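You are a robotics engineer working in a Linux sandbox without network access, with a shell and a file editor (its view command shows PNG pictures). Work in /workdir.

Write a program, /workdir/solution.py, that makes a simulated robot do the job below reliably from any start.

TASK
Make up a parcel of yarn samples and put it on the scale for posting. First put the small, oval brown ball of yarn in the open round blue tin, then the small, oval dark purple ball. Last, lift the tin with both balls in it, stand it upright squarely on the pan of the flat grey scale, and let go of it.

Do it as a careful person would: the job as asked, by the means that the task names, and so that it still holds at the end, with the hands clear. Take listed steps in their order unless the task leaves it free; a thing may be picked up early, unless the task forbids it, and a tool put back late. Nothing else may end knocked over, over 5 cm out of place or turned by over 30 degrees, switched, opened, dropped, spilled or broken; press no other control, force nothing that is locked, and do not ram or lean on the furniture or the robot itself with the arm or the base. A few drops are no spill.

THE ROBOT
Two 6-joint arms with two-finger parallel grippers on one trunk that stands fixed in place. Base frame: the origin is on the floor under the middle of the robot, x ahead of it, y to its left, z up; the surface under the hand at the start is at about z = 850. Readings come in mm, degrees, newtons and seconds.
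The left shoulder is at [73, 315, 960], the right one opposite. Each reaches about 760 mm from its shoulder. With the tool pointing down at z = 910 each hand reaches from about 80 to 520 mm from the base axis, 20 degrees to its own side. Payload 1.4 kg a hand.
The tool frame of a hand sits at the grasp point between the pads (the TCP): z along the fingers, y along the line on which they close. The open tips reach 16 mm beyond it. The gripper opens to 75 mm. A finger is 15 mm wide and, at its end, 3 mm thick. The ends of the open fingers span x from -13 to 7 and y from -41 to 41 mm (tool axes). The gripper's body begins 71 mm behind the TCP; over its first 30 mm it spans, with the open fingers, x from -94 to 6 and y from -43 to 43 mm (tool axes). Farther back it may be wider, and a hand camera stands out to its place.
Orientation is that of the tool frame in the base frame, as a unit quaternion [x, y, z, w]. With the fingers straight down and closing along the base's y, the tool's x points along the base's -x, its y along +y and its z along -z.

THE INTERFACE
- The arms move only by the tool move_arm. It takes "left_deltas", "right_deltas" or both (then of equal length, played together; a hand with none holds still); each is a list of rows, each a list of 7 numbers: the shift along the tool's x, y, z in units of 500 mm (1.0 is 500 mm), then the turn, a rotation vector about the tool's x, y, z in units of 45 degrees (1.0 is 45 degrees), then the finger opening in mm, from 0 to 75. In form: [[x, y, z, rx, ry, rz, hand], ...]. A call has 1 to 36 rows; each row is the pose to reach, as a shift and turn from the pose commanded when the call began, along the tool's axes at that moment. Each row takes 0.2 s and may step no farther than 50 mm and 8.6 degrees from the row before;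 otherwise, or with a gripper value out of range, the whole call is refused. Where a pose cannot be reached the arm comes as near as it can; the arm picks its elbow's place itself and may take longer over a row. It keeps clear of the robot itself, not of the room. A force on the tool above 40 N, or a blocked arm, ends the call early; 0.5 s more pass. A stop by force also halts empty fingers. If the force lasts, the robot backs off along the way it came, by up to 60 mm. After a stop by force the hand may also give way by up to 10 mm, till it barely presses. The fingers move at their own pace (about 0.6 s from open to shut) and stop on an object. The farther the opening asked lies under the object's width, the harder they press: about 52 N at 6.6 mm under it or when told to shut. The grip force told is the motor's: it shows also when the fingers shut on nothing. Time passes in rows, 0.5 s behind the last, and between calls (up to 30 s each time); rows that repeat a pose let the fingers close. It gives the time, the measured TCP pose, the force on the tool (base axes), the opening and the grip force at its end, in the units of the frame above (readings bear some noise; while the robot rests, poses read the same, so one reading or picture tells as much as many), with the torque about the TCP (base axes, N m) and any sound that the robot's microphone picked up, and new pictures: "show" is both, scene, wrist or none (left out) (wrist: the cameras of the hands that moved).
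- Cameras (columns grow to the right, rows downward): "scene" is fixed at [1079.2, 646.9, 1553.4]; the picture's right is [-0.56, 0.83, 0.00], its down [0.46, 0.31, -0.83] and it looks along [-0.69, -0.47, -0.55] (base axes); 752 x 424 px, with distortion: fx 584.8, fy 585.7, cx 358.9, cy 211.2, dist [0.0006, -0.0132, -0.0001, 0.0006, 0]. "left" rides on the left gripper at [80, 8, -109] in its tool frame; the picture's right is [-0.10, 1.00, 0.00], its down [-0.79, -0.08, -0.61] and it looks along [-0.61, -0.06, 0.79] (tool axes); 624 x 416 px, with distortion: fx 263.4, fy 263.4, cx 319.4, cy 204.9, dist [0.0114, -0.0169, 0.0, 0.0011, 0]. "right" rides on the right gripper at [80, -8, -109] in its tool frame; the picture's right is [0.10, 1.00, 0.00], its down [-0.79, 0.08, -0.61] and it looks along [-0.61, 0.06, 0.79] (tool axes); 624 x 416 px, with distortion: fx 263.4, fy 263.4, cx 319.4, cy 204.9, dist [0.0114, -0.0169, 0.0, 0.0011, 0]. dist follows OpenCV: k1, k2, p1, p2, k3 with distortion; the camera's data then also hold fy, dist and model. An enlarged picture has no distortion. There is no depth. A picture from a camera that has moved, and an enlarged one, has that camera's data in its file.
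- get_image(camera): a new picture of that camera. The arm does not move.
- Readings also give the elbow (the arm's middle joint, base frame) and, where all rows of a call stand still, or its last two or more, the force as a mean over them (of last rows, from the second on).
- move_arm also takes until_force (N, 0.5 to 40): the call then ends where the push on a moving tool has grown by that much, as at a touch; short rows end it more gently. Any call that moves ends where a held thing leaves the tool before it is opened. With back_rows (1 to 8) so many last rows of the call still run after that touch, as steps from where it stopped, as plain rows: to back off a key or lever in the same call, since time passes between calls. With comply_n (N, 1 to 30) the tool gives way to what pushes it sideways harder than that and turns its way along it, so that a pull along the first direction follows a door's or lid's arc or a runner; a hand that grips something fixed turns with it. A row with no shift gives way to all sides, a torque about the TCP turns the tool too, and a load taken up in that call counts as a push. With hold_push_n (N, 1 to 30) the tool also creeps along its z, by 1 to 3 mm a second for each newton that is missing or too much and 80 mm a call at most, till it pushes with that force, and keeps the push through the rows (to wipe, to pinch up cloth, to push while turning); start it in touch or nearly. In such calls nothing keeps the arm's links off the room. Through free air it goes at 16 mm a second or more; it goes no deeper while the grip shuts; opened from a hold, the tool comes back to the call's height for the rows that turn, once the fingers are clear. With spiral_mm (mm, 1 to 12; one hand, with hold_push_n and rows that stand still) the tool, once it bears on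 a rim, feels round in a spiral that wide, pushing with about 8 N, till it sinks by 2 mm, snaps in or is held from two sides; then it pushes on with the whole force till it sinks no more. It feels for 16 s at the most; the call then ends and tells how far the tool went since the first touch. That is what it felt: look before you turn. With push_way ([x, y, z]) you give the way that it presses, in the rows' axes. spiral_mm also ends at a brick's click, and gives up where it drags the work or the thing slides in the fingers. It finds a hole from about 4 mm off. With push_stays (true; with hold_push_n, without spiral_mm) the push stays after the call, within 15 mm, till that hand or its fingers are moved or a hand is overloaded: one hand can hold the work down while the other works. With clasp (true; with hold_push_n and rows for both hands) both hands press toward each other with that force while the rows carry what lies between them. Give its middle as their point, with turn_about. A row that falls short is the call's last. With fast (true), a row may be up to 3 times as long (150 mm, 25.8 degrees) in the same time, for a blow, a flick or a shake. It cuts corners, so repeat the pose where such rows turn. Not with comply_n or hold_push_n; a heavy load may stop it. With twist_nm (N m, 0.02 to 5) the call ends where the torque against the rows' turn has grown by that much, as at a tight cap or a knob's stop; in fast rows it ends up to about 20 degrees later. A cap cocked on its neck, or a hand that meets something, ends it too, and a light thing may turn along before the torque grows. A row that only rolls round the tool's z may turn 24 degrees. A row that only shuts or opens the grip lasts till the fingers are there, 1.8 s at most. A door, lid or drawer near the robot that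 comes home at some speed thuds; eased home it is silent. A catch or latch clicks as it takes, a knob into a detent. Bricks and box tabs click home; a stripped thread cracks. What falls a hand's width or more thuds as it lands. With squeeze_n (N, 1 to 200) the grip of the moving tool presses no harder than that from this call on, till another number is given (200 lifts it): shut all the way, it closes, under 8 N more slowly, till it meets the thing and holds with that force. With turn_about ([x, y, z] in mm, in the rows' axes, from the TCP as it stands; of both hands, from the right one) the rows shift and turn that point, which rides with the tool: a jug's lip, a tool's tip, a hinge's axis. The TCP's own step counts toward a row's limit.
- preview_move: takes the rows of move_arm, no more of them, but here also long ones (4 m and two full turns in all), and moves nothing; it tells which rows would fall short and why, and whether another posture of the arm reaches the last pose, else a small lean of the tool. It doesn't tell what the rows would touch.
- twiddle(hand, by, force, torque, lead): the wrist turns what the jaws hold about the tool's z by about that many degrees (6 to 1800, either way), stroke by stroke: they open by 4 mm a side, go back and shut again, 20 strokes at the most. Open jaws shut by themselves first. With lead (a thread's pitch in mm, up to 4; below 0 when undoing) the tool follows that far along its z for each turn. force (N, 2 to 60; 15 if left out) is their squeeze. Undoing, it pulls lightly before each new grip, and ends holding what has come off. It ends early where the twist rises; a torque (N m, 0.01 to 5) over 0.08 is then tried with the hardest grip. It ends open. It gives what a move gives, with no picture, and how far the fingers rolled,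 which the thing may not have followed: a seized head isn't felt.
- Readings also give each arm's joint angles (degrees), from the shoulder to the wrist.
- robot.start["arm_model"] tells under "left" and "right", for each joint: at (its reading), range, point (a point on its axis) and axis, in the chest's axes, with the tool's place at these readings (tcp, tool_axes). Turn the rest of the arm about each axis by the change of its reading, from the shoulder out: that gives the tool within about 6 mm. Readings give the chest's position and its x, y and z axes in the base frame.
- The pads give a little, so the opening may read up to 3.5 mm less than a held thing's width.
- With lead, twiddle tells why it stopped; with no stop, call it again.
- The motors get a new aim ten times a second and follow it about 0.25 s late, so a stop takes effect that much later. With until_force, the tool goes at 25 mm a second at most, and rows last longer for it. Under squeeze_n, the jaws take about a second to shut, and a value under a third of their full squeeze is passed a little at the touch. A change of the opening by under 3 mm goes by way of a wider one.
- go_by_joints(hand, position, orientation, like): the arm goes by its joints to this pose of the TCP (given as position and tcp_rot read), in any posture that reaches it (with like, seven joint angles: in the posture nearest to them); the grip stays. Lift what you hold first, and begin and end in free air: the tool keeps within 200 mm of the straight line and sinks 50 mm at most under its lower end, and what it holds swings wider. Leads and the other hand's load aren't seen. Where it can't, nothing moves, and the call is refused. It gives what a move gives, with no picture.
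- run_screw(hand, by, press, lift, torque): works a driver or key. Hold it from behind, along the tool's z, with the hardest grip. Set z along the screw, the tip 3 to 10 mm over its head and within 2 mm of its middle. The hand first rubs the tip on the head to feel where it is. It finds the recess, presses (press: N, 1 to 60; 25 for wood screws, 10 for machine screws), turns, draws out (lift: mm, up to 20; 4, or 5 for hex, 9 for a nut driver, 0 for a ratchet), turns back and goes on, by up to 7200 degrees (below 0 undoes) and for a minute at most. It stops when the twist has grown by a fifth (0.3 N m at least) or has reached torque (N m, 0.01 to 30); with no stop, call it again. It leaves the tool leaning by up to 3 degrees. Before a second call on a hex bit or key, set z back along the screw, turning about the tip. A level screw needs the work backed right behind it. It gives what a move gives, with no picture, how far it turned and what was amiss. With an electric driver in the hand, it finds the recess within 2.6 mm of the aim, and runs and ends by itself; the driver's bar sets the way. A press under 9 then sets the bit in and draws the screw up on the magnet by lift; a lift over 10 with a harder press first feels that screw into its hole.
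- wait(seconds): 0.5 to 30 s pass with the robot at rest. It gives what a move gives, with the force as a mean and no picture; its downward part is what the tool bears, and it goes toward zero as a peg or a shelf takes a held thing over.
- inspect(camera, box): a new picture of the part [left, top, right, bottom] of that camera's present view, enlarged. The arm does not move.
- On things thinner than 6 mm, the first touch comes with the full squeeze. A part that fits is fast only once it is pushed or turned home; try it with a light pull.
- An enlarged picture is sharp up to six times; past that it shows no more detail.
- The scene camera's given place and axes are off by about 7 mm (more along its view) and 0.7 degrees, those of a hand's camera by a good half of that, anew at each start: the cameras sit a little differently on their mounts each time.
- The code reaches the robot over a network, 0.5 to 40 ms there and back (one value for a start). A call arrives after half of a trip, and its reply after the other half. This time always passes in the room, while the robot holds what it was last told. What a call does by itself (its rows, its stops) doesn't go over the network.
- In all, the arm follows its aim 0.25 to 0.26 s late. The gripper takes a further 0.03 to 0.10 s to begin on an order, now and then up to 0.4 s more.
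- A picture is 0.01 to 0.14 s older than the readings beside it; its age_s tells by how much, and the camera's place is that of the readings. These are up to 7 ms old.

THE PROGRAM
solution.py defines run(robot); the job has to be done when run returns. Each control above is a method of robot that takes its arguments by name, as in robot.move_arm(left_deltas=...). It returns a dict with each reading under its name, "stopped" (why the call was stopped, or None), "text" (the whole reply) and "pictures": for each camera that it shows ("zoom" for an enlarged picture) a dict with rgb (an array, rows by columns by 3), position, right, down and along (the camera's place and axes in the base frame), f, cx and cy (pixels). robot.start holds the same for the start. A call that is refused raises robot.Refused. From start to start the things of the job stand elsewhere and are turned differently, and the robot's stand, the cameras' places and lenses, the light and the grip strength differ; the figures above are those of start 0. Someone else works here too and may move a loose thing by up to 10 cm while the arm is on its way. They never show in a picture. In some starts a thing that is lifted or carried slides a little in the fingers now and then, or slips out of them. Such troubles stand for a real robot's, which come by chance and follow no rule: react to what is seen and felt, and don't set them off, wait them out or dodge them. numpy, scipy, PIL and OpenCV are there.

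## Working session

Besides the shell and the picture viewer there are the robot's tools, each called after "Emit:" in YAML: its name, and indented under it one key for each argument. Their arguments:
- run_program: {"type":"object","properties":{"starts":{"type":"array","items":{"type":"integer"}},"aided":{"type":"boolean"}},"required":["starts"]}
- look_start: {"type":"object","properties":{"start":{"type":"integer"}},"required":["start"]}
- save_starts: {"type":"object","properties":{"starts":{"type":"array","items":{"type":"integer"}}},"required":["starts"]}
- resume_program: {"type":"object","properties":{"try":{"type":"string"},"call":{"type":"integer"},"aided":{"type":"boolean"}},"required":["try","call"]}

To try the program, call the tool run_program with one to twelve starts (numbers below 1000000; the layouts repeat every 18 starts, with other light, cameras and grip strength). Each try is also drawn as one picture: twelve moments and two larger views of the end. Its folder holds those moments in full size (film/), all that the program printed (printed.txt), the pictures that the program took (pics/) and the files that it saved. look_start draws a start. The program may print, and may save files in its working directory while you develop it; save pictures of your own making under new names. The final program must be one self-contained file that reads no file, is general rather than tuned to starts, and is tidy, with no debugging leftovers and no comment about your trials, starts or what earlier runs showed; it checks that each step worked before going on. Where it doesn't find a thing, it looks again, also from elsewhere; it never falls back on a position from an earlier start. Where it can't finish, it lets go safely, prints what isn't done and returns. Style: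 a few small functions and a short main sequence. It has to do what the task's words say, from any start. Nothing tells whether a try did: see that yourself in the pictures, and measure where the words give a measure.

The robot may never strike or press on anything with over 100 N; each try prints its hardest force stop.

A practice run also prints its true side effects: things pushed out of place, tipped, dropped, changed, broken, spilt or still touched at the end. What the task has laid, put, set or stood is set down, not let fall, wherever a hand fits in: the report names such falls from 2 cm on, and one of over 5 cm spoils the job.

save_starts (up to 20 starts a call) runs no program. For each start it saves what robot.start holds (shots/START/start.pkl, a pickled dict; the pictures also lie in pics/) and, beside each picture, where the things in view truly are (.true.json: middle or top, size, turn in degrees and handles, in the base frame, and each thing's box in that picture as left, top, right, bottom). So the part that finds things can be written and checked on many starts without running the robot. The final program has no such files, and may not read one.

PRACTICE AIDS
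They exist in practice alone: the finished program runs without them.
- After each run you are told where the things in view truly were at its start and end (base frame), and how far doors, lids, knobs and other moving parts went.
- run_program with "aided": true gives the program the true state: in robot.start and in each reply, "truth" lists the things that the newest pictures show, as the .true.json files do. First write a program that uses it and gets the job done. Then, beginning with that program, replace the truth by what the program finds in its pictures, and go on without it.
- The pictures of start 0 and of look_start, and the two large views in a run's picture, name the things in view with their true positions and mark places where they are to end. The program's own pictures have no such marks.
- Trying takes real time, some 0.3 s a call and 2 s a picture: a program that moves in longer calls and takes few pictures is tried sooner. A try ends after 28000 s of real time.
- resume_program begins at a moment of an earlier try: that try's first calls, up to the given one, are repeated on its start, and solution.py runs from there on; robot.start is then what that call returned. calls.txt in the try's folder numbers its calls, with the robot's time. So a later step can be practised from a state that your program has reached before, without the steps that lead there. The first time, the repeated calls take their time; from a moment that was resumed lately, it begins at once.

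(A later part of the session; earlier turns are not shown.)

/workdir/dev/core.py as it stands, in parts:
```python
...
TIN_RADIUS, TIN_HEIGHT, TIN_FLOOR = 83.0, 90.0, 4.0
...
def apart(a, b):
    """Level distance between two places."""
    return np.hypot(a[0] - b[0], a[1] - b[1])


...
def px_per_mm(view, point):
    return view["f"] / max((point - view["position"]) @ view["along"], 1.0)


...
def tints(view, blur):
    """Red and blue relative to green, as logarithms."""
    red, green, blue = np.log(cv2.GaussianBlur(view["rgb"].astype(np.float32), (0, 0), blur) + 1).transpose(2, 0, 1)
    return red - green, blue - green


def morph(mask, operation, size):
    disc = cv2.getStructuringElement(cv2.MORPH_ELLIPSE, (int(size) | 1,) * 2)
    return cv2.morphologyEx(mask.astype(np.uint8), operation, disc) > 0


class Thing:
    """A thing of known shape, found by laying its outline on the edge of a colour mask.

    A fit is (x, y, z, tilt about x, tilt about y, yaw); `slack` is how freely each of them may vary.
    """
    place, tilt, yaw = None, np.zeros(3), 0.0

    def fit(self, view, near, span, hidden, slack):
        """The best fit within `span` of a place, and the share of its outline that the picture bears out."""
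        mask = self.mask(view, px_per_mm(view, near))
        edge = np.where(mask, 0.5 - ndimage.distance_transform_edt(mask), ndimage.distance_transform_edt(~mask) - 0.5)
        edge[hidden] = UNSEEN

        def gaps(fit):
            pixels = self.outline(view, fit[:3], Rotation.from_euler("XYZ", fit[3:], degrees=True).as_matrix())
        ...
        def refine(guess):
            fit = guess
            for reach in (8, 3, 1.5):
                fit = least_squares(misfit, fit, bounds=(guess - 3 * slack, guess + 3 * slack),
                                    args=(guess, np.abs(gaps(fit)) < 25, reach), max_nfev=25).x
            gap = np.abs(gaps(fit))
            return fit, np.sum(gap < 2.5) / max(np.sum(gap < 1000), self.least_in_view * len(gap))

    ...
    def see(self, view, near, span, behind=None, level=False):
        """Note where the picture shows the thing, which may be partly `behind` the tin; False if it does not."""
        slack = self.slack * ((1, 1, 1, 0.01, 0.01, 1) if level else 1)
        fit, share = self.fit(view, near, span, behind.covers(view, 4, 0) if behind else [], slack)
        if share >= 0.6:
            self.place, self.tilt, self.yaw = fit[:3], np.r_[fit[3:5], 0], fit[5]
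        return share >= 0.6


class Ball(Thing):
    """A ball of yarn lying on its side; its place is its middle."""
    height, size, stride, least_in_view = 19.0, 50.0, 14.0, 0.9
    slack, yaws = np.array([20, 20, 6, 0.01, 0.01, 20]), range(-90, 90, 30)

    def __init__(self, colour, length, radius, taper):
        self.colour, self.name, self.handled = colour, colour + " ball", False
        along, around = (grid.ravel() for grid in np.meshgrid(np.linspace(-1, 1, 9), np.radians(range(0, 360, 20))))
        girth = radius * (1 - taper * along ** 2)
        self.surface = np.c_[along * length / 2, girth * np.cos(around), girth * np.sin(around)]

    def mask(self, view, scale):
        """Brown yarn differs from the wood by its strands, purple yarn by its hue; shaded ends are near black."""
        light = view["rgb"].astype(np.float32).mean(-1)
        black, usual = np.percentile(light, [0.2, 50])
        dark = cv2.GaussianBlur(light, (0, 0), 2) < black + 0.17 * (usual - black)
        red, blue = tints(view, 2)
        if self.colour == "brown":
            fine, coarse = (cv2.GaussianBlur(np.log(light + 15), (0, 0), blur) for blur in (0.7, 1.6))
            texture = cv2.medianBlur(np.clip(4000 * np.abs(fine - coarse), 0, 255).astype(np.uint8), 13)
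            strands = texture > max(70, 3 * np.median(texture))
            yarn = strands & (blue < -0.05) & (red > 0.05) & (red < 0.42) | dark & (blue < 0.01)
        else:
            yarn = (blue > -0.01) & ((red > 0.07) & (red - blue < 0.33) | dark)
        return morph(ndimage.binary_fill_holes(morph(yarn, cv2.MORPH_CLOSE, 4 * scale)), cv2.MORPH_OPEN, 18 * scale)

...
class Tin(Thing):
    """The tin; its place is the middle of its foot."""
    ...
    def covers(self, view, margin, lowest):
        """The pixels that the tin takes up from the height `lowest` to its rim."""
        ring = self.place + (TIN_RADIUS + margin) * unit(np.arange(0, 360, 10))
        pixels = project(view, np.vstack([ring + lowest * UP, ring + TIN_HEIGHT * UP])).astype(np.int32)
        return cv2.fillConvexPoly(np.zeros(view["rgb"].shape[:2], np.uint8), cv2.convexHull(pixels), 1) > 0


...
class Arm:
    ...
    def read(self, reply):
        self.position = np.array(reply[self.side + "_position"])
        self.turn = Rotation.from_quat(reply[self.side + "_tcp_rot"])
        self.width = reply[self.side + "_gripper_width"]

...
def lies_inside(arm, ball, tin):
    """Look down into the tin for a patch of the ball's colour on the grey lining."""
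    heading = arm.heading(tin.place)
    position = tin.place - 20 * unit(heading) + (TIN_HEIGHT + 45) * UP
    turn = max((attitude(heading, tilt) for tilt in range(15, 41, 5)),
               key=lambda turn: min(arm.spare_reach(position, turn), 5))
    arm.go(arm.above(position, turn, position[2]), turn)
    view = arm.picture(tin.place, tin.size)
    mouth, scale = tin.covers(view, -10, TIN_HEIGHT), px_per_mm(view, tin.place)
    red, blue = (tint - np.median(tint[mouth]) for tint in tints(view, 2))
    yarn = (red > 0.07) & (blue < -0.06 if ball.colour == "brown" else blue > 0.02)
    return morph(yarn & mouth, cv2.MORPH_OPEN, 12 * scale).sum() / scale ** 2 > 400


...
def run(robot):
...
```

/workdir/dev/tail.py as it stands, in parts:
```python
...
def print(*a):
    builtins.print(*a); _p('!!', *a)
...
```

```bash
cd /workdir && python3 - <<'E'
s=open('dev/core.py').read()
def rep(a,b):
    global s
    assert s.count(a)==1,(a,s.count(a))
    s=s.replace(a,b)
rep("np.sum(gap < 2.5)","np.sum(gap < self.fuzz)")
rep("    place, tilt, yaw = None, np.zeros(3), 0.0\n","    place, tilt, yaw, fuzz = None, np.zeros(3), 0.0, 2.5\n")
rep("    height, size, stride, least_in_view = 19.0, 50.0, 14.0, 0.9\n","    height, size, stride, least_in_view, fuzz = 19.0, 50.0, 14.0, 0.9, 4.0\n")
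open('dev/core.py','w').write(s)
E
cat > dev/t_false.py <<'E'
import sys,pickle,glob,re,time; sys.path.insert(0,'dev')
from core import *
from multiprocessing import Pool
np.set_printoptions(suppress=True,precision=0,linewidth=200)
TH={'brown ball':Ball('brown',90,21,.3),'purple ball':Ball('purple',67,20.3,.4)}
N={'brown ball': 'walnut yarn ball', 'purple ball': 'damson yarn ball'}
def job(run):
    log=pickle.load(open(run+'/log2.pkl','rb')); out=[]
    for i,e in enumerate(log):
        for f in e.get('fits',[]):
            if 'ball' not in f['name'] and not (e['cam']=='scene' or i%3==0): continue
            for n,th in TH.items():
                T=e['truth'].get(N[n]); near=np.r_[f['near'][:2],869]
                q,sh=th.fit(e['view'],near,100,[],th.slack)
                out.append((run[5:],i,e['cam'],e['tag'],n,round(sh,2),apart(q,T['centre']) if T else 999,q[:3],n==f['name']))
    return out
runs=sorted(r for g in sys.argv[1:] for r in glob.glob('runs/'+g))
R=sum(Pool(2).map(job,runs),[])
for n in TH:
    print(n,'true (asked):',sorted(float(r[5]) for r in R if r[4]==n and r[6]<35 and r[8] and r[2]!='scene'))
    for r in sorted((r for r in R if r[4]==n and r[6]>35),key=lambda r:-r[5])[:10]: print('  false',*r[:6],round(r[6]),r[7])
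E
time python3 dev/t_false.py '009*' 006_start19 007_start27 007_start28 007_start34
```

```text
brown ball true (asked): [0.77, 0.79, 0.83, 0.9, 0.94, 0.94, 0.96, 0.98, 0.98, 0.98, 0.98, 1.0, 1.0, 1.0, 1.0]
  false 006_start19 21 left purple ball90 brown ball 0.6 258 [723.  69. 875.]
  false 007_start34 9 left tin90 brown ball 0.6 103 [477. -56. 872.]
  false 007_start34 18 left purple ball25 brown ball 0.54 368 [823. 180. 878.]
  false 009_start32 9 left tin90 brown ball 0.54 104 [405.   1. 872.]
  false 007_start27 18 left purple ball90 brown ball 0.52 356 [676. 265. 869.]
  false 007_start27 17 scene purple ball100 brown ball 0.5 44 [540. -16. 868.]
  false 009_start21 16 left purple ball25 brown ball 0.5 362 [844. 263. 879.]
  false 009_start32 17 left purple ball90 brown ball 0.5 342 [700. 268. 875.]
  false 007_start27 24 scene scale100 brown ball 0.48 42 [530.  -6. 868.]
  false 009_start21 21 scene scale100 brown ball 0.48 36 [523.  43. 868.]
purple ball true (asked): [0.85, 0.88, 1.0, 1.0, 1.0, 1.0, 1.0, 1.0, 1.0, 1.0, 1.0, 1.0, 1.0, 1.0, 1.0]
  false 006_start19 11 left brown ball90 purple ball 0.96 38 [626.  70. 887.]
  false 006_start19 24 left tin90 purple ball 0.58 129 [459. -72. 869.]
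  false 007_start27 21 left tin90 purple ball 0.58 106 [494. -52. 868.]
  false 009_start32 30 right tin90 purple ball 0.44 61 [ 545. -193.  869.]
  false 007_start28 18 left tin90 purple ball 0.4 54 [516. -61. 868.]
  false 007_start34 21 left tin90 purple ball 0.33 58 [ 509. -105.  870.]
  false 007_start27 7 scene brown ball100 purple ball 0.27 58 [542.  93. 868.]
  false 009_start32 14 scene purple ball100 purple ball 0.27 77 [603. 192. 869.]
  false 007_start27 0 scene tin100 purple ball 0.25 59 [539.  93. 868.]
  false 009_start32 5 scene brown ball100 purple ball 0.25 67 [586. 191. 869.]
real	1m35.917s
user	2m53.536s
sys	0m1.321s
```

```bash
cd /workdir && python3 - <<'E'
s=open('dev/core.py').read()
def rep(a,b):
    global s
    assert s.count(a)==1,(a,s.count(a))
    s=s.replace(a,b)
rep("None, np.zeros(3), 0.0, 2.5\n","None, np.zeros(3), 0.0, 3.0\n")
rep('''        if share >= 0.6:
            self.place, self.tilt, self.yaw = fit[:3], np.r_[fit[3:5], 0], fit[5]
        return share >= 0.6
''','''        if share < 0.65:
            return False
        self.place, self.tilt, self.yaw = fit[:3], np.r_[fit[3:5], 0], fit[5]
        return True
''')
open('dev/core.py','w').write(s)
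E
cat > dev/t_inside.py <<'E'
import sys,pickle,glob,re,time; sys.path.insert(0,'dev')
from core import *
ims=[]
for run in sorted(r for g in sys.argv[1:] for r in glob.glob('runs/'+g)):
    for i,e in enumerate(pickle.load(open(run+'/log2.pkl','rb'))):
        if e['tag'].startswith('inside'):
            view=e['view']; tin=Tin(); tin.place=e['tin']
            mouth, scale = tin.covers(view, -10, TIN_HEIGHT), px_per_mm(view, tin.place)
            red, blue = (tint - np.median(tint[mouth]) for tint in tints(view, 2))
            im=cv2.convertScaleAbs(view['rgb'][:,:,::-1].copy(),alpha=1.3); o=[]
            for c,col in (('brown',(0,255,255)),('purple',(255,0,255))):
                yarn = (red > 0.07) & (blue < -0.06 if c == "brown" else blue > 0.02)
                m=morph(yarn & mouth, cv2.MORPH_OPEN, 12 * scale); o.append(round(m.sum()/scale**2))
                cv2.drawContours(im,cv2.findContours(m.astype(np.uint8),1,1)[0],-1,col,2)
            cv2.drawContours(im,cv2.findContours(mouth.astype(np.uint8),1,1)[0],-1,(0,255,0),1)
            print(run[5:],i,e['tag'],o)
            ims.append(cv2.resize(im,(260,173),interpolation=cv2.INTER_AREA))
cols=6
while len(ims)%cols: ims.append(np.zeros_like(ims[0]))
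cv2.imwrite('dev/a.png',np.vstack([np.hstack(ims[i:i+cols]) for i in range(0,len(ims),cols)]))
E
python3 dev/t_inside.py '00[79]*'
```

```text
007_start21 11 inside brown [2557, 0]
007_start21 21 inside purple [2598, 2428]
007_start23 11 inside brown [2367, 0]
007_start23 21 inside purple [2407, 2170]
007_start27 13 inside brown [1958, 0]
007_start27 23 inside purple [1807, 1557]
007_start28 9 inside brown [2698, 0]
007_start28 19 inside purple [2615, 1913]
007_start32 11 inside brown [3016, 0]
007_start32 22 inside purple [3073, 2605]
007_start34 11 inside brown [2225, 0]
007_start34 22 inside purple [2170, 1548]
009_start21 10 inside brown [2650, 0]
009_start21 19 inside purple [2714, 2469]
009_start23 10 inside brown [2530, 0]
009_start23 19 inside purple [2535, 2082]
009_start32 11 inside brown [4847, 0]
009_start32 21 inside purple [3808, 2236]
```

View /workdir/dev/a.png

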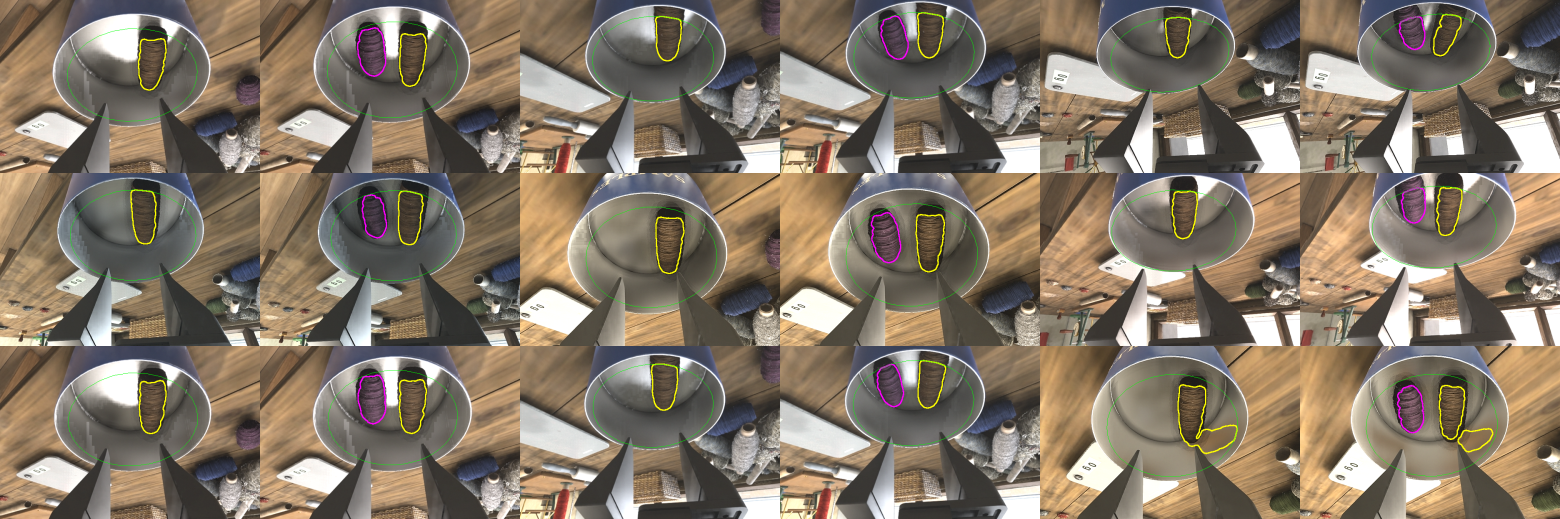

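```bash
cd /workdir && python3 - <<'E'
s=open('dev/core.py').read()
def rep(a,b):
    global s
    assert s.count(a)==1,(a,s.count(a))
    s=s.replace(a,b)
rep('''def morph(mask,''','''def stranded(view):
    """Where the picture has the fine texture of wound yarn."""
    light = np.log(view["rgb"].astype(np.float32).mean(-1) + 15)
    fine, coarse = (cv2.GaussianBlur(light, (0, 0), blur) for blur in (0.7, 1.6))
    texture = cv2.medianBlur(np.clip(4000 * np.abs(fine - coarse), 0, 255).astype(np.uint8), 13)
    return texture > max(65, 2.8 * np.median(texture))


def morph(mask,''')
rep('''            fine, coarse = (cv2.GaussianBlur(np.log(light + 15), (0, 0), blur) for blur in (0.7, 1.6))
            texture = cv2.medianBlur(np.clip(4000 * np.abs(fine - coarse), 0, 255).astype(np.uint8), 13)
            strands = texture > max(70, 3 * np.median(texture))
            yarn = strands & (blue''','''            yarn = stranded(view) & (blue''')
rep('''    yarn = (red > 0.07) & (blue < -0.06 if ball.colour == "brown" else blue > 0.02)
''','''    yarn = (red > 0.07) & (stranded(view) & (blue < -0.06) if ball.colour == "brown" else blue > 0.02)
''')
open('dev/core.py','w').write(s)
E
sed -i 's/yarn = (red > 0.07) & (blue < -0.06 if c == "brown" else blue > 0.02)/yarn = (red > 0.07) \& (stranded(view) \& (blue < -0.06) if c == "brown" else blue > 0.02)/' dev/t_inside.py; python3 dev/t_inside.py '00[79]*' | tr '\n' ';'; cat dev/core.py dev/tail.py > solution.py
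cat > dev/sum.py <<'E'
import sys,glob,re
# one line per run: troubles, disturbances, low shares, slides
for run in sorted(r for g in sys.argv[1:] for r in glob.glob('runs/'+g)):
    L=open(run+'/full.txt').read().split('\n'); out=[]; held=False; low=[]
    for n,l in enumerate(L):
        if l.startswith('   grip 0'): held=True
        elif l.startswith('   grip'): held=False; rel=n
        if l.startswith('!!') or 'TEXT' in l: out.append(f'{n}:'+l.strip()[:110])
        m=re.match(r'\s+TRUTH (.*?) \[(.*?)\] -> \[(.*?)\]',l)
        if m and not held:
            a,b=eval(m[2]),eval(m[3]); d=max(abs(x-y) for x,y in zip(a,b))
            if d>14 and not L[n+1].startswith('   grip 0') and not L[n+2].startswith('   grip 0'): out.append(f'{n}:MOVED {m[1]} {a}->{b}')
        m=re.match(r'\s+see#(\d+) (\w+) (.*?) near.* ([\d.]+) (OK|no)',l)
        if m and ((m[5]=='OK' and float(m[4])<.76) or (m[5]=='no' and m[2]!='scene')): low.append(f'#{m[1]} {m[2][0]} {m[3]} {m[4]}')
    rel=[re.search(r'-> \[(.*?)\]',L[n-k])[1] for n,l in enumerate(L) if l.startswith('   grip 50') for k in (1,2,3) if 'TRUTH sample tin' in L[n-k] and L[n-k].split('->')[1].split(']')[0].endswith('913')]
    print(run[5:],'tin at',rel,'| low:',low,'|',' ; '.join(out))
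E
python3 dev/sum.py '009*'
```

```text
007_start21 11 inside brown [2131, 0];007_start21 21 inside purple [1666, 2428];007_start23 11 inside brown [398, 0];007_start23 21 inside purple [0, 2170];007_start27 13 inside brown [1180, 0];007_start27 23 inside purple [736, 1557];007_start28 9 inside brown [443, 0];007_start28 19 inside purple [0, 1913];007_start32 11 inside brown [2985, 0];007_start32 22 inside purple [2953, 2605];007_start34 11 inside brown [1172, 0];007_start34 22 inside purple [660, 1548];009_start21 10 inside brown [2326, 0];009_start21 19 inside purple [1984, 2469];009_start23 10 inside brown [706, 0];009_start23 19 inside purple [0, 2082];009_start32 11 inside brown [2929, 0];009_start32 21 inside purple [2472, 2236];009_start21 tin at ['652,-251,913'] | low: [] | 
009_start23 tin at [] | low: ['#6 l brown ball 0.65', '#22 s scale 0.69'] | 
009_start32 tin at ['536,-198,913', '506,-199,913'] | low: [] | 7:MOVED sample tin (416, 98, 895)->(427, 12, 895)
```

Emit:
run_program:
  starts: [4,5,6,8,11,12,13,14,16,18,20,22]
  aided: true

```text
start 4: the program ran to its end; ended at 221 s after 122 calls; force stops 0; side effects: none; picture: runs/010_start4/film.png
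truly, at the start (base frame, mm): walnut yarn ball middle [485.0, 200.0, 869.0], turned -90.0 degrees; sample tin middle [510.0, 37.0, 895.0], turned 159.0 degrees; damson yarn ball middle [603.0, 200.0, 869.0], turned -90.0 degrees; yarn scale pan top [558.0, -250.0, 868.0], turned -90.0 degrees; yarn scale tare button middle [454.0, -305.0, 869.0], slid to -0.0 (shut 0.0, open 2.0); yarn scale middle [540.0, -250.0, 859.0], turned -90.0 degrees; lint roller middle [702.0, -449.0, 876.0], turned 0.0 degrees; navy yarn ball middle [706.0, 126.0, 873.0], turned -173.0 degrees; lint roller drum middle [758.0, -449.0, 876.0], turned to -0.0 degrees (shut 0.0, open 360.0); rust yarn cop middle [635.0, 625.0, 876.0], turned 83.0 degrees; maroon yarn cop middle [799.0, 427.0, 873.0], turned -6.0 degrees
truly, at the end (base frame, mm): walnut yarn ball middle [580.0, -242.0, 892.0], turned -151.0 degrees; sample tin middle [553.0, -248.0, 913.0], turned 136.0 degrees; damson yarn ball middle [529.0, -259.0, 891.0], turned 25.0 degrees; yarn scale pan top [558.0, -250.0, 868.0], turned -90.0 degrees; wad of wool waste middle [395.0, -605.0, 857.0], turned 10.0 degrees; wad of wool waste middle [450.0, -635.0, 857.0], turned -40.0 degrees; yarn scale tare button middle [454.0, -305.0, 869.0], slid to -0.0 (shut 0.0, open 2.0); wad of wool waste middle [510.0, -615.0, 857.0], turned -90.0 degrees
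truly, parts that move: yarn scale tare button slides from 0 (shut) to 2 (open) mm: -0 at the start, -0 to -0 on the way, -0 at the end; lint roller drum turns from 0 (shut) to 360 (open) degrees: -0 at the start, -0 to -0 on the way, -0 at the end

start 5: the program ran to its end; ended at 195 s after 101 calls; force stops 0; side effects: none; picture: runs/010_start5/film.png
truly, at the start (base frame, mm): walnut yarn ball middle [485.0, 200.0, 869.0], turned -90.0 degrees; sample tin middle [543.0, 42.0, 895.0], turned 54.0 degrees; damson yarn ball middle [603.0, 200.0, 869.0], turned -90.0 degrees; yarn scale pan top [558.0, -250.0, 868.0], turned -90.0 degrees; yarn scale tare button middle [454.0, -305.0, 869.0], slid to -0.0 (shut 0.0, open 2.0); yarn scale middle [540.0, -250.0, 859.0], turned -90.0 degrees; lint roller middle [702.0, -449.0, 876.0], turned 0.0 degrees; navy yarn ball middle [706.0, 126.0, 873.0], turned -173.0 degrees; lint roller drum middle [758.0, -449.0, 876.0], turned to -0.0 degrees (shut 0.0, open 360.0); rust yarn cop middle [635.0, 625.0, 876.0], turned 83.0 degrees; maroon yarn cop middle [799.0, 427.0, 873.0], turned -6.0 degrees
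truly, at the end (base frame, mm): walnut yarn ball middle [587.0, -247.0, 891.0], turned -150.0 degrees; sample tin middle [560.0, -248.0, 913.0], turned 25.0 degrees; damson yarn ball middle [531.0, -258.0, 891.0], turned -146.0 degrees; yarn scale pan top [558.0, -250.0, 868.0], turned -90.0 degrees; wad of wool waste middle [395.0, -605.0, 857.0], turned 10.0 degrees; yarn scale tare button middle [454.0, -305.0, 869.0], slid to -0.0 (shut 0.0, open 2.0); wad of wool waste middle [510.0, -615.0, 857.0], turned -90.0 degrees; yarn scale middle [540.0, -250.0, 859.0], turned -90.0 degrees
truly, parts that move: yarn scale tare button slides from 0 (shut) to 2 (open) mm: -0 at the start, -0 to -0 on the way, -0 at the end; lint roller drum turns from 0 (shut) to 360 (open) degrees: -0 at the start, -0 to -0 on the way, -0 at the end

start 6: the program ran to its end; ended at 877 s after 458 calls; force stops 0; side effects: lint roller was pushed out of place; picture: runs/010_start6/film.png
truly, at the start (base frame, mm): walnut yarn ball middle [535.0, 250.0, 869.0], turned -90.0 degrees; sample tin middle [476.0, 29.0, 895.0], turned 160.0 degrees; damson yarn ball middle [653.0, 250.0, 869.0], turned -90.0 degrees; yarn scale pan top [608.0, -200.0, 868.0], turned -90.0 degrees; yarn scale tare button middle [504.0, -255.0, 869.0], slid to -0.0 (shut 0.0, open 2.0); yarn scale middle [590.0, -200.0, 859.0], turned -90.0 degrees; wad of wool waste middle [445.0, -555.0, 857.0], turned 10.0 degrees; wad of wool waste middle [500.0, -585.0, 857.0], turned -40.0 degrees; wad of wool waste middle [560.0, -565.0, 857.0], turned -90.0 degrees; lint roller middle [752.0, -399.0, 876.0], turned 0.0 degrees; navy yarn ball middle [756.0, 176.0, 873.0], turned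 -173.0 degrees
truly, at the end (base frame, mm): walnut yarn ball middle [727.0, -475.0, 890.0], turned 99.0 degrees; sample tin middle [724.0, -453.0, 922.0], turned 103.0 degrees; yarn scale pan top [608.0, -200.0, 868.0], turned -90.0 degrees; wad of wool waste middle [445.0, -555.0, 857.0], turned 10.0 degrees; wad of wool waste middle [500.0, -585.0, 857.0], turned -40.0 degrees; wad of wool waste middle [560.0, -565.0, 857.0], turned -90.0 degrees; yarn scale tare button middle [504.0, -255.0, 869.0], slid to -0.0 (shut 0.0, open 2.0)
truly, parts that move: yarn scale tare button slides from 0 (shut) to 2 (open) mm: -0 at the start, -0 to 1.8 on the way, -0 at the end; lint roller drum turns from 0 (shut) to 360 (open) degrees: -0 at the start, -0 to 21.2 on the way, 20.4 at the end; stapler arm turns from 0 (shut) to 9 (open) degrees: -0 at the start, -0 to -0 on the way, -0 at the end
the right arm stopped: stopped in row 1 (right hand): the held thing left the tool; the commanded pose is now the measured one
the tin is nowhere to be seen
the tin is nowhere to be seen
the tin is nowhere to be seen
the tin is nowhere to be seen
Not done: stand the tin squarely on the scale

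start 8: the program ran to its end; ended at 224 s after 120 calls; force stops 0; side effects: none; picture: runs/010_start8/film.png
truly, at the start (base frame, mm): walnut yarn ball middle [485.0, 250.0, 869.0], turned -90.0 degrees; sample tin middle [442.0, 31.0, 895.0], turned 130.0 degrees; damson yarn ball middle [603.0, 250.0, 869.0], turned -90.0 degrees; yarn scale pan top [558.0, -200.0, 868.0], turned -90.0 degrees; yarn scale tare button middle [454.0, -255.0, 869.0], slid to -0.0 (shut 0.0, open 2.0); yarn scale middle [540.0, -200.0, 859.0], turned -90.0 degrees; wad of wool waste middle [395.0, -555.0, 857.0], turned 10.0 degrees; lint roller middle [702.0, -399.0, 876.0], turned 0.0 degrees; wad of wool waste middle [510.0, -565.0, 857.0], turned -90.0 degrees; wad of wool waste middle [450.0, -585.0, 857.0], turned -40.0 degrees; navy yarn ball middle [706.0, 176.0, 873.0], turned -173.0 degrees; lint roller drum middle [758.0, -399.0, 876.0], turned to -0.0 degrees (shut 0.0, open 360.0); empty paper tube middle [600.0, -690.0, 864.0], turned 90.0 degrees; maroon yarn cop middle [799.0, 477.0, 873.0], turned -6.0 degrees; rust yarn cop middle [635.0, 675.0, 876.0], turned 83.0 degrees
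truly, at the end (base frame, mm): walnut yarn ball middle [584.0, -202.0, 891.0], turned -161.0 degrees; sample tin middle [550.0, -201.0, 913.0], turned 99.0 degrees; damson yarn ball middle [530.0, -210.0, 891.0], turned 19.0 degrees; wad of wool waste middle [395.0, -555.0, 857.0], turned 10.0 degrees; wad of wool waste middle [450.0, -585.0, 857.0], turned -40.0 degrees; wad of wool waste middle [510.0, -565.0, 857.0], turned -90.0 degrees; yarn scale tare button middle [454.0, -255.0, 869.0], slid to -0.0 (shut 0.0, open 2.0)
truly, parts that move: yarn scale tare button slides from 0 (shut) to 2 (open) mm: -0 at the start, -0 to -0 on the way, -0 at the end; lint roller drum turns from 0 (shut) to 360 (open) degrees: -0 at the start, -0 to -0 on the way, -0 at the end

start 11: the program ran to its end; ended at 1236 s after 551 calls; force stops 0; side effects: sample tin was dropped, not set down; sample tin was let fall 7 cm into its place; picture: runs/010_start11/film.png
truly, at the start (base frame, mm): walnut yarn ball middle [435.0, 250.0, 869.0], turned -90.0 degrees; sample tin middle [470.0, 34.0, 895.0], turned -88.0 degrees; damson yarn ball middle [553.0, 250.0, 869.0], turned -90.0 degrees; yarn scale pan top [508.0, -200.0, 868.0], turned -90.0 degrees; yarn scale tare button middle [404.0, -255.0, 869.0], slid to -0.0 (shut 0.0, open 2.0); yarn scale middle [490.0, -200.0, 859.0], turned -90.0 degrees; wad of wool waste middle [345.0, -555.0, 857.0], turned 10.0 degrees; wad of wool waste middle [400.0, -585.0, 857.0], turned -40.0 degrees; wad of wool waste middle [460.0, -565.0, 857.0], turned -90.0 degrees; navy yarn ball middle [656.0, 176.0, 873.0], turned -173.0 degrees
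truly, at the end (base frame, mm): walnut yarn ball middle [749.0, -101.0, 873.0], turned -168.0 degrees; sample tin middle [725.0, -91.0, 895.0], turned -131.0 degrees; damson yarn ball middle [696.0, -101.0, 874.0], turned 14.0 degrees; yarn scale pan top [508.0, -200.0, 868.0], turned -90.0 degrees; wad of wool waste middle [345.0, -555.0, 857.0], turned 10.0 degrees; wad of wool waste middle [400.0, -585.0, 857.0], turned -40.0 degrees; wad of wool waste middle [460.0, -565.0, 857.0], turned -90.0 degrees; yarn scale tare button middle [404.0, -255.0, 869.0], slid to -0.0 (shut 0.0, open 2.0); empty paper tube middle [550.0, -690.0, 864.0], turned 90.0 degrees; rust yarn cop middle [585.0, 675.0, 876.0], turned 83.0 degrees; lint roller middle [652.0, -399.0, 876.0], turned 0.0 degrees
truly, parts that move: yarn scale tare button slides from 0 (shut) to 2 (open) mm: -0 at the start, -0 to -0 on the way, -0 at the end; lint roller drum turns from 0 (shut) to 360 (open) degrees: -0 at the start, -0 to -0 on the way, -0 at the end; stapler arm turns from 0 (shut) to 9 (open) degrees: -0 at the start, -0 to -0 on the way, -0 at the end
the scale is nowhere to be seen
the scale is nowhere to be seen
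the scale is nowhere to be seen
the scale is nowhere to be seen
the right arm stopped: stopped in row 2 (right hand): the arm was blocked; the commanded pose is now the measured one
the hand did not get down to the tin
Not done: stand the tin squarely on the scale

start 12: the program ran to its end; ended at 226 s after 125 calls; force stops 0; side effects: none; picture: runs/010_start12/film.png
truly, at the start (base frame, mm): walnut yarn ball middle [485.0, 200.0, 869.0], turned -90.0 degrees; sample tin middle [414.0, -40.0, 895.0], turned 161.0 degrees; damson yarn ball middle [603.0, 200.0, 869.0], turned -90.0 degrees; yarn scale pan top [558.0, -250.0, 868.0], turned -90.0 degrees; yarn scale tare button middle [454.0, -305.0, 869.0], slid to -0.0 (shut 0.0, open 2.0); yarn scale middle [540.0, -250.0, 859.0], turned -90.0 degrees; lint roller middle [702.0, -449.0, 876.0], turned 0.0 degrees; wad of wool waste middle [395.0, -605.0, 857.0], turned 10.0 degrees; wad of wool waste middle [510.0, -615.0, 857.0], turned -90.0 degrees; wad of wool waste middle [450.0, -635.0, 857.0], turned -40.0 degrees; navy yarn ball middle [706.0, 126.0, 873.0], turned -173.0 degrees; lint roller drum middle [758.0, -449.0, 876.0], turned to -0.0 degrees (shut 0.0, open 360.0); rust yarn cop middle [635.0, 625.0, 876.0], turned 83.0 degrees; maroon yarn cop middle [799.0, 427.0, 873.0], turned -6.0 degrees
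truly, at the end (base frame, mm): walnut yarn ball middle [586.0, -238.0, 891.0], turned -145.0 degrees; sample tin middle [553.0, -249.0, 913.0], turned 133.0 degrees; damson yarn ball middle [531.0, -251.0, 891.0], turned -148.0 degrees; wad of wool waste middle [395.0, -605.0, 857.0], turned 10.0 degrees; wad of wool waste middle [450.0, -635.0, 857.0], turned -40.0 degrees; yarn scale tare button middle [454.0, -305.0, 869.0], slid to -0.0 (shut 0.0, open 2.0); wad of wool waste middle [510.0, -615.0, 857.0], turned -90.0 degrees
truly, parts that move: yarn scale tare button slides from 0 (shut) to 2 (open) mm: -0 at the start, -0 to -0 on the way, -0 at the end; lint roller drum turns from 0 (shut) to 360 (open) degrees: -0 at the start, -0 to -0 on the way, -0 at the end

start 13: the program ran to its end; ended at 224 s after 122 calls; force stops 0; side effects: none; picture: runs/010_start13/film.png
truly, at the start (base frame, mm): walnut yarn ball middle [485.0, 200.0, 869.0], turned -90.0 degrees; sample tin middle [502.0, 34.0, 895.0], turned -16.0 degrees; damson yarn ball middle [603.0, 200.0, 869.0], turned -90.0 degrees; yarn scale pan top [558.0, -250.0, 868.0], turned -90.0 degrees; yarn scale tare button middle [454.0, -305.0, 869.0], slid to -0.0 (shut 0.0, open 2.0); yarn scale middle [540.0, -250.0, 859.0], turned -90.0 degrees; lint roller middle [702.0, -449.0, 876.0], turned 0.0 degrees; wad of wool waste middle [395.0, -605.0, 857.0], turned 10.0 degrees; wad of wool waste middle [450.0, -635.0, 857.0], turned -40.0 degrees; navy yarn ball middle [706.0, 126.0, 873.0], turned -173.0 degrees; lint roller drum middle [758.0, -449.0, 876.0], turned to -0.0 degrees (shut 0.0, open 360.0); rust yarn cop middle [635.0, 625.0, 876.0], turned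 83.0 degrees; maroon yarn cop middle [799.0, 427.0, 873.0], turned -6.0 degrees
truly, at the end (base frame, mm): walnut yarn ball middle [585.0, -248.0, 891.0], turned -153.0 degrees; sample tin middle [557.0, -251.0, 913.0], turned -46.0 degrees; damson yarn ball middle [513.0, -250.0, 891.0], turned -156.0 degrees; yarn scale pan top [558.0, -250.0, 868.0], turned -90.0 degrees; wad of wool waste middle [395.0, -605.0, 857.0], turned 10.0 degrees; wad of wool waste middle [450.0, -635.0, 857.0], turned -40.0 degrees; yarn scale tare button middle [454.0, -305.0, 869.0], slid to -0.0 (shut 0.0, open 2.0); wad of wool waste middle [510.0, -615.0, 857.0], turned -90.0 degrees; yarn scale middle [540.0, -250.0, 859.0], turned -90.0 degrees
truly, parts that move: yarn scale tare button slides from 0 (shut) to 2 (open) mm: -0 at the start, -0 to -0 on the way, -0 at the end; lint roller drum turns from 0 (shut) to 360 (open) degrees: -0 at the start, -0 to -0 on the way, -0 at the end

start 14: the program ran to its end; ended at 217 s after 121 calls; force stops 0; side effects: none; picture: runs/010_start14/film.png
truly, at the start (base frame, mm): walnut yarn ball middle [435.0, 250.0, 869.0], turned -90.0 degrees; sample tin middle [416.0, 98.0, 895.0], turned -119.0 degrees; damson yarn ball middle [553.0, 250.0, 869.0], turned -90.0 degrees; yarn scale pan top [508.0, -200.0, 868.0], turned -90.0 degrees; yarn scale tare button middle [404.0, -255.0, 869.0], slid to -0.0 (shut 0.0, open 2.0); yarn scale middle [490.0, -200.0, 859.0], turned -90.0 degrees; wad of wool waste middle [345.0, -555.0, 857.0], turned 10.0 degrees; wad of wool waste middle [400.0, -585.0, 857.0], turned -40.0 degrees; wad of wool waste middle [460.0, -565.0, 857.0], turned -90.0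 degrees; lint roller middle [652.0, -399.0, 876.0], turned 0.0 degrees; navy yarn ball middle [656.0, 176.0, 873.0], turned -173.0 degrees; lint roller drum middle [708.0, -399.0, 876.0], turned to -0.0 degrees (shut 0.0, open 360.0)
truly, at the end (base frame, mm): walnut yarn ball middle [534.0, -193.0, 891.0], turned -146.0 degrees; sample tin middle [504.0, -199.0, 913.0], turned -145.0 degrees; damson yarn ball middle [499.0, -217.0, 891.0], turned 22.0 degrees; wad of wool waste middle [345.0, -555.0, 857.0], turned 10.0 degrees; wad of wool waste middle [400.0, -585.0, 857.0], turned -40.0 degrees; wad of wool waste middle [460.0, -565.0, 857.0], turned -90.0 degrees; yarn scale tare button middle [404.0, -255.0, 869.0], slid to -0.0 (shut 0.0, open 2.0); empty paper tube middle [550.0, -690.0, 864.0], turned 90.0 degrees; rust yarn cop middle [585.0, 675.0, 876.0], turned 83.0 degrees; lint roller middle [652.0, -399.0, 876.0], turned 0.0 degrees
truly, parts that move: yarn scale tare button slides from 0 (shut) to 2 (open) mm: -0 at the start, -0 to -0 on the way, -0 at the end; lint roller drum turns from 0 (shut) to 360 (open) degrees: -0 at the start, -0 to -0 on the way, -0 at the end

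start 16: the program ran to its end; ended at 235 s after 125 calls; force stops 0; side effects: none; picture: runs/010_start16/film.png
truly, at the start (base frame, mm): walnut yarn ball middle [585.0, 200.0, 869.0], turned -90.0 degrees; sample tin middle [506.0, -31.0, 895.0], turned -59.0 degrees; damson yarn ball middle [703.0, 200.0, 869.0], turned -90.0 degrees; yarn scale pan top [658.0, -250.0, 868.0], turned -90.0 degrees; yarn scale tare button middle [554.0, -305.0, 869.0], slid to -0.0 (shut 0.0, open 2.0); yarn scale middle [640.0, -250.0, 859.0], turned -90.0 degrees; wad of wool waste middle [495.0, -605.0, 857.0], turned 10.0 degrees; wad of wool waste middle [550.0, -635.0, 857.0], turned -40.0 degrees; wad of wool waste middle [610.0, -615.0, 857.0], turned -90.0 degrees; lint roller middle [802.0, -449.0, 876.0], turned 0.0 degrees; navy yarn ball middle [806.0, 126.0, 873.0], turned -173.0 degrees
truly, at the end (base frame, mm): walnut yarn ball middle [682.0, -258.0, 891.0], turned -157.0 degrees; sample tin middle [655.0, -251.0, 913.0], turned -85.0 degrees; damson yarn ball middle [627.0, -262.0, 891.0], turned 19.0 degrees; yarn scale pan top [658.0, -250.0, 868.0], turned -90.0 degrees; wad of wool waste middle [495.0, -605.0, 857.0], turned 10.0 degrees; wad of wool waste middle [550.0, -635.0, 857.0], turned -40.0 degrees; yarn scale tare button middle [554.0, -305.0, 869.0], slid to -0.0 (shut 0.0, open 2.0)
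truly, parts that move: yarn scale tare button slides from 0 (shut) to 2 (open) mm: -0 at the start, -0 to -0 on the way, -0 at the end; lint roller drum turns from 0 (shut) to 360 (open) degrees: -0 at the start, -0 to -0 on the way, -0 at the end

start 18: the program ran to its end; ended at 232 s after 131 calls; force stops 0; side effects: none; picture: runs/010_start18/film.png
truly, at the start (base frame, mm): walnut yarn ball middle [485.0, 300.0, 869.0], turned -90.0 degrees; sample tin middle [516.0, 82.0, 895.0], turned 136.0 degrees; damson yarn ball middle [603.0, 300.0, 869.0], turned -90.0 degrees; yarn scale pan top [558.0, -150.0, 868.0], turned -90.0 degrees; yarn scale tare button middle [454.0, -205.0, 869.0], slid to -0.0 (shut 0.0, open 2.0); yarn scale middle [540.0, -150.0, 859.0], turned -90.0 degrees; wad of wool waste middle [395.0, -505.0, 857.0], turned 10.0 degrees; wad of wool waste middle [450.0, -535.0, 857.0], turned -40.0 degrees; wad of wool waste middle [510.0, -515.0, 857.0], turned -90.0 degrees; lint roller middle [702.0, -349.0, 876.0], turned 0.0 degrees; rust yarn cop middle [635.0, 725.0, 876.0], turned 83.0 degrees; empty paper tube middle [600.0, -640.0, 864.0], turned 90.0 degrees
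truly, at the end (base frame, mm): walnut yarn ball middle [587.0, -146.0, 891.0], turned -142.0 degrees; sample tin middle [556.0, -154.0, 913.0], turned 110.0 degrees; damson yarn ball middle [536.0, -176.0, 891.0], turned 38.0 degrees; yarn scale pan top [558.0, -150.0, 868.0], turned -90.0 degrees; wad of wool waste middle [395.0, -505.0, 857.0], turned 10.0 degrees; wad of wool waste middle [450.0, -535.0, 857.0], turned -40.0 degrees; wad of wool waste middle [510.0, -515.0, 857.0], turned -90.0 degrees; yarn scale tare button middle [454.0, -205.0, 869.0], slid to -0.0 (shut 0.0, open 2.0); empty paper tube middle [600.0, -640.0, 864.0], turned 90.0 degrees
truly, parts that move: yarn scale tare button slides from 0 (shut) to 2 (open) mm: -0 at the start, -0 to -0 on the way, -0 at the end; lint roller drum turns from 0 (shut) to 360 (open) degrees: -0 at the start, -0 to -0 on the way, -0 at the end

start 20: the program ran to its end; ended at 219 s after 118 calls; force stops 0; side effects: none; picture: runs/010_start20/film.png
truly, at the start (base frame, mm): walnut yarn ball middle [485.0, 200.0, 869.0], turned -90.0 degrees; sample tin middle [468.0, -29.0, 895.0], turned 96.0 degrees; damson yarn ball middle [603.0, 200.0, 869.0], turned -90.0 degrees; yarn scale pan top [558.0, -250.0, 868.0], turned -90.0 degrees; yarn scale tare button middle [454.0, -305.0, 869.0], slid to -0.0 (shut 0.0, open 2.0); yarn scale middle [540.0, -250.0, 859.0], turned -90.0 degrees; lint roller middle [702.0, -449.0, 876.0], turned 0.0 degrees; wad of wool waste middle [395.0, -605.0, 857.0], turned 10.0 degrees; wad of wool waste middle [510.0, -615.0, 857.0], turned -90.0 degrees; wad of wool waste middle [450.0, -635.0, 857.0], turned -40.0 degrees; navy yarn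 ball middle [706.0, 126.0, 873.0], turned -173.0 degrees; lint roller drum middle [758.0, -449.0, 876.0], turned to -0.0 degrees (shut 0.0, open 360.0); rust yarn cop middle [635.0, 625.0, 876.0], turned 83.0 degrees; maroon yarn cop middle [799.0, 427.0, 873.0], turned -6.0 degrees
truly, at the end (base frame, mm): walnut yarn ball middle [584.0, -260.0, 891.0], turned -165.0 degrees; sample tin middle [550.0, -253.0, 913.0], turned 64.0 degrees; damson yarn ball middle [518.0, -260.0, 891.0], turned -167.0 degrees; yarn scale pan top [558.0, -250.0, 868.0], turned -90.0 degrees; wad of wool waste middle [395.0, -605.0, 857.0], turned 10.0 degrees; wad of wool waste middle [450.0, -635.0, 857.0], turned -40.0 degrees; yarn scale tare button middle [454.0, -305.0, 869.0], slid to -0.0 (shut 0.0, open 2.0); wad of wool waste middle [510.0, -615.0, 857.0], turned -90.0 degrees; yarn scale middle [540.0, -250.0, 859.0], turned -90.0 degrees
truly, parts that move: yarn scale tare button slides from 0 (shut) to 2 (open) mm: -0 at the start, -0 to -0 on the way, -0 at the end; lint roller drum turns from 0 (shut) to 360 (open) degrees: -0 at the start, -0 to -0 on the way, -0 at the end

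start 22: the program ran to its end; ended at 219 s after 119 calls; force stops 0; side effects: none; picture: runs/010_start22/film.png
truly, at the start (base frame, mm): walnut yarn ball middle [485.0, 200.0, 869.0], turned -90.0 degrees; sample tin middle [510.0, 37.0, 895.0], turned 159.0 degrees; damson yarn ball middle [603.0, 200.0, 869.0], turned -90.0 degrees; yarn scale pan top [558.0, -250.0, 868.0], turned -90.0 degrees; yarn scale tare button middle [454.0, -305.0, 869.0], slid to -0.0 (shut 0.0, open 2.0); yarn scale middle [540.0, -250.0, 859.0], turned -90.0 degrees; lint roller middle [702.0, -449.0, 876.0], turned 0.0 degrees; wad of wool waste middle [395.0, -605.0, 857.0], turned 10.0 degrees; wad of wool waste middle [510.0, -615.0, 857.0], turned -90.0 degrees; wad of wool waste middle [450.0, -635.0, 857.0], turned -40.0 degrees; navy yarn ball middle [706.0, 126.0, 873.0], turned -173.0 degrees; lint roller drum middle [758.0, -449.0, 876.0], turned to -0.0 degrees (shut 0.0, open 360.0); rust yarn cop middle [635.0, 625.0, 876.0], turned 83.0 degrees; maroon yarn cop middle [799.0, 427.0, 873.0], turned -6.0 degrees
truly, at the end (base frame, mm): walnut yarn ball middle [575.0, -256.0, 891.0], turned -161.0 degrees; sample tin middle [556.0, -250.0, 913.0], turned 125.0 degrees; damson yarn ball middle [534.0, -264.0, 891.0], turned 20.0 degrees; yarn scale pan top [558.0, -250.0, 868.0], turned -90.0 degrees; wad of wool waste middle [395.0, -605.0, 857.0], turned 10.0 degrees; wad of wool waste middle [450.0, -635.0, 857.0], turned -40.0 degrees; yarn scale tare button middle [454.0, -305.0, 869.0], slid to -0.0 (shut 0.0, open 2.0); wad of wool waste middle [510.0, -615.0, 857.0], turned -90.0 degrees
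truly, parts that move: yarn scale tare button slides from 0 (shut) to 2 (open) mm: -0 at the start, -0 to -0 on the way, -0 at the end; lint roller drum turns from 0 (shut) to 360 (open) degrees: -0 at the start, -0 to -0 on the way, -0 at the end
```

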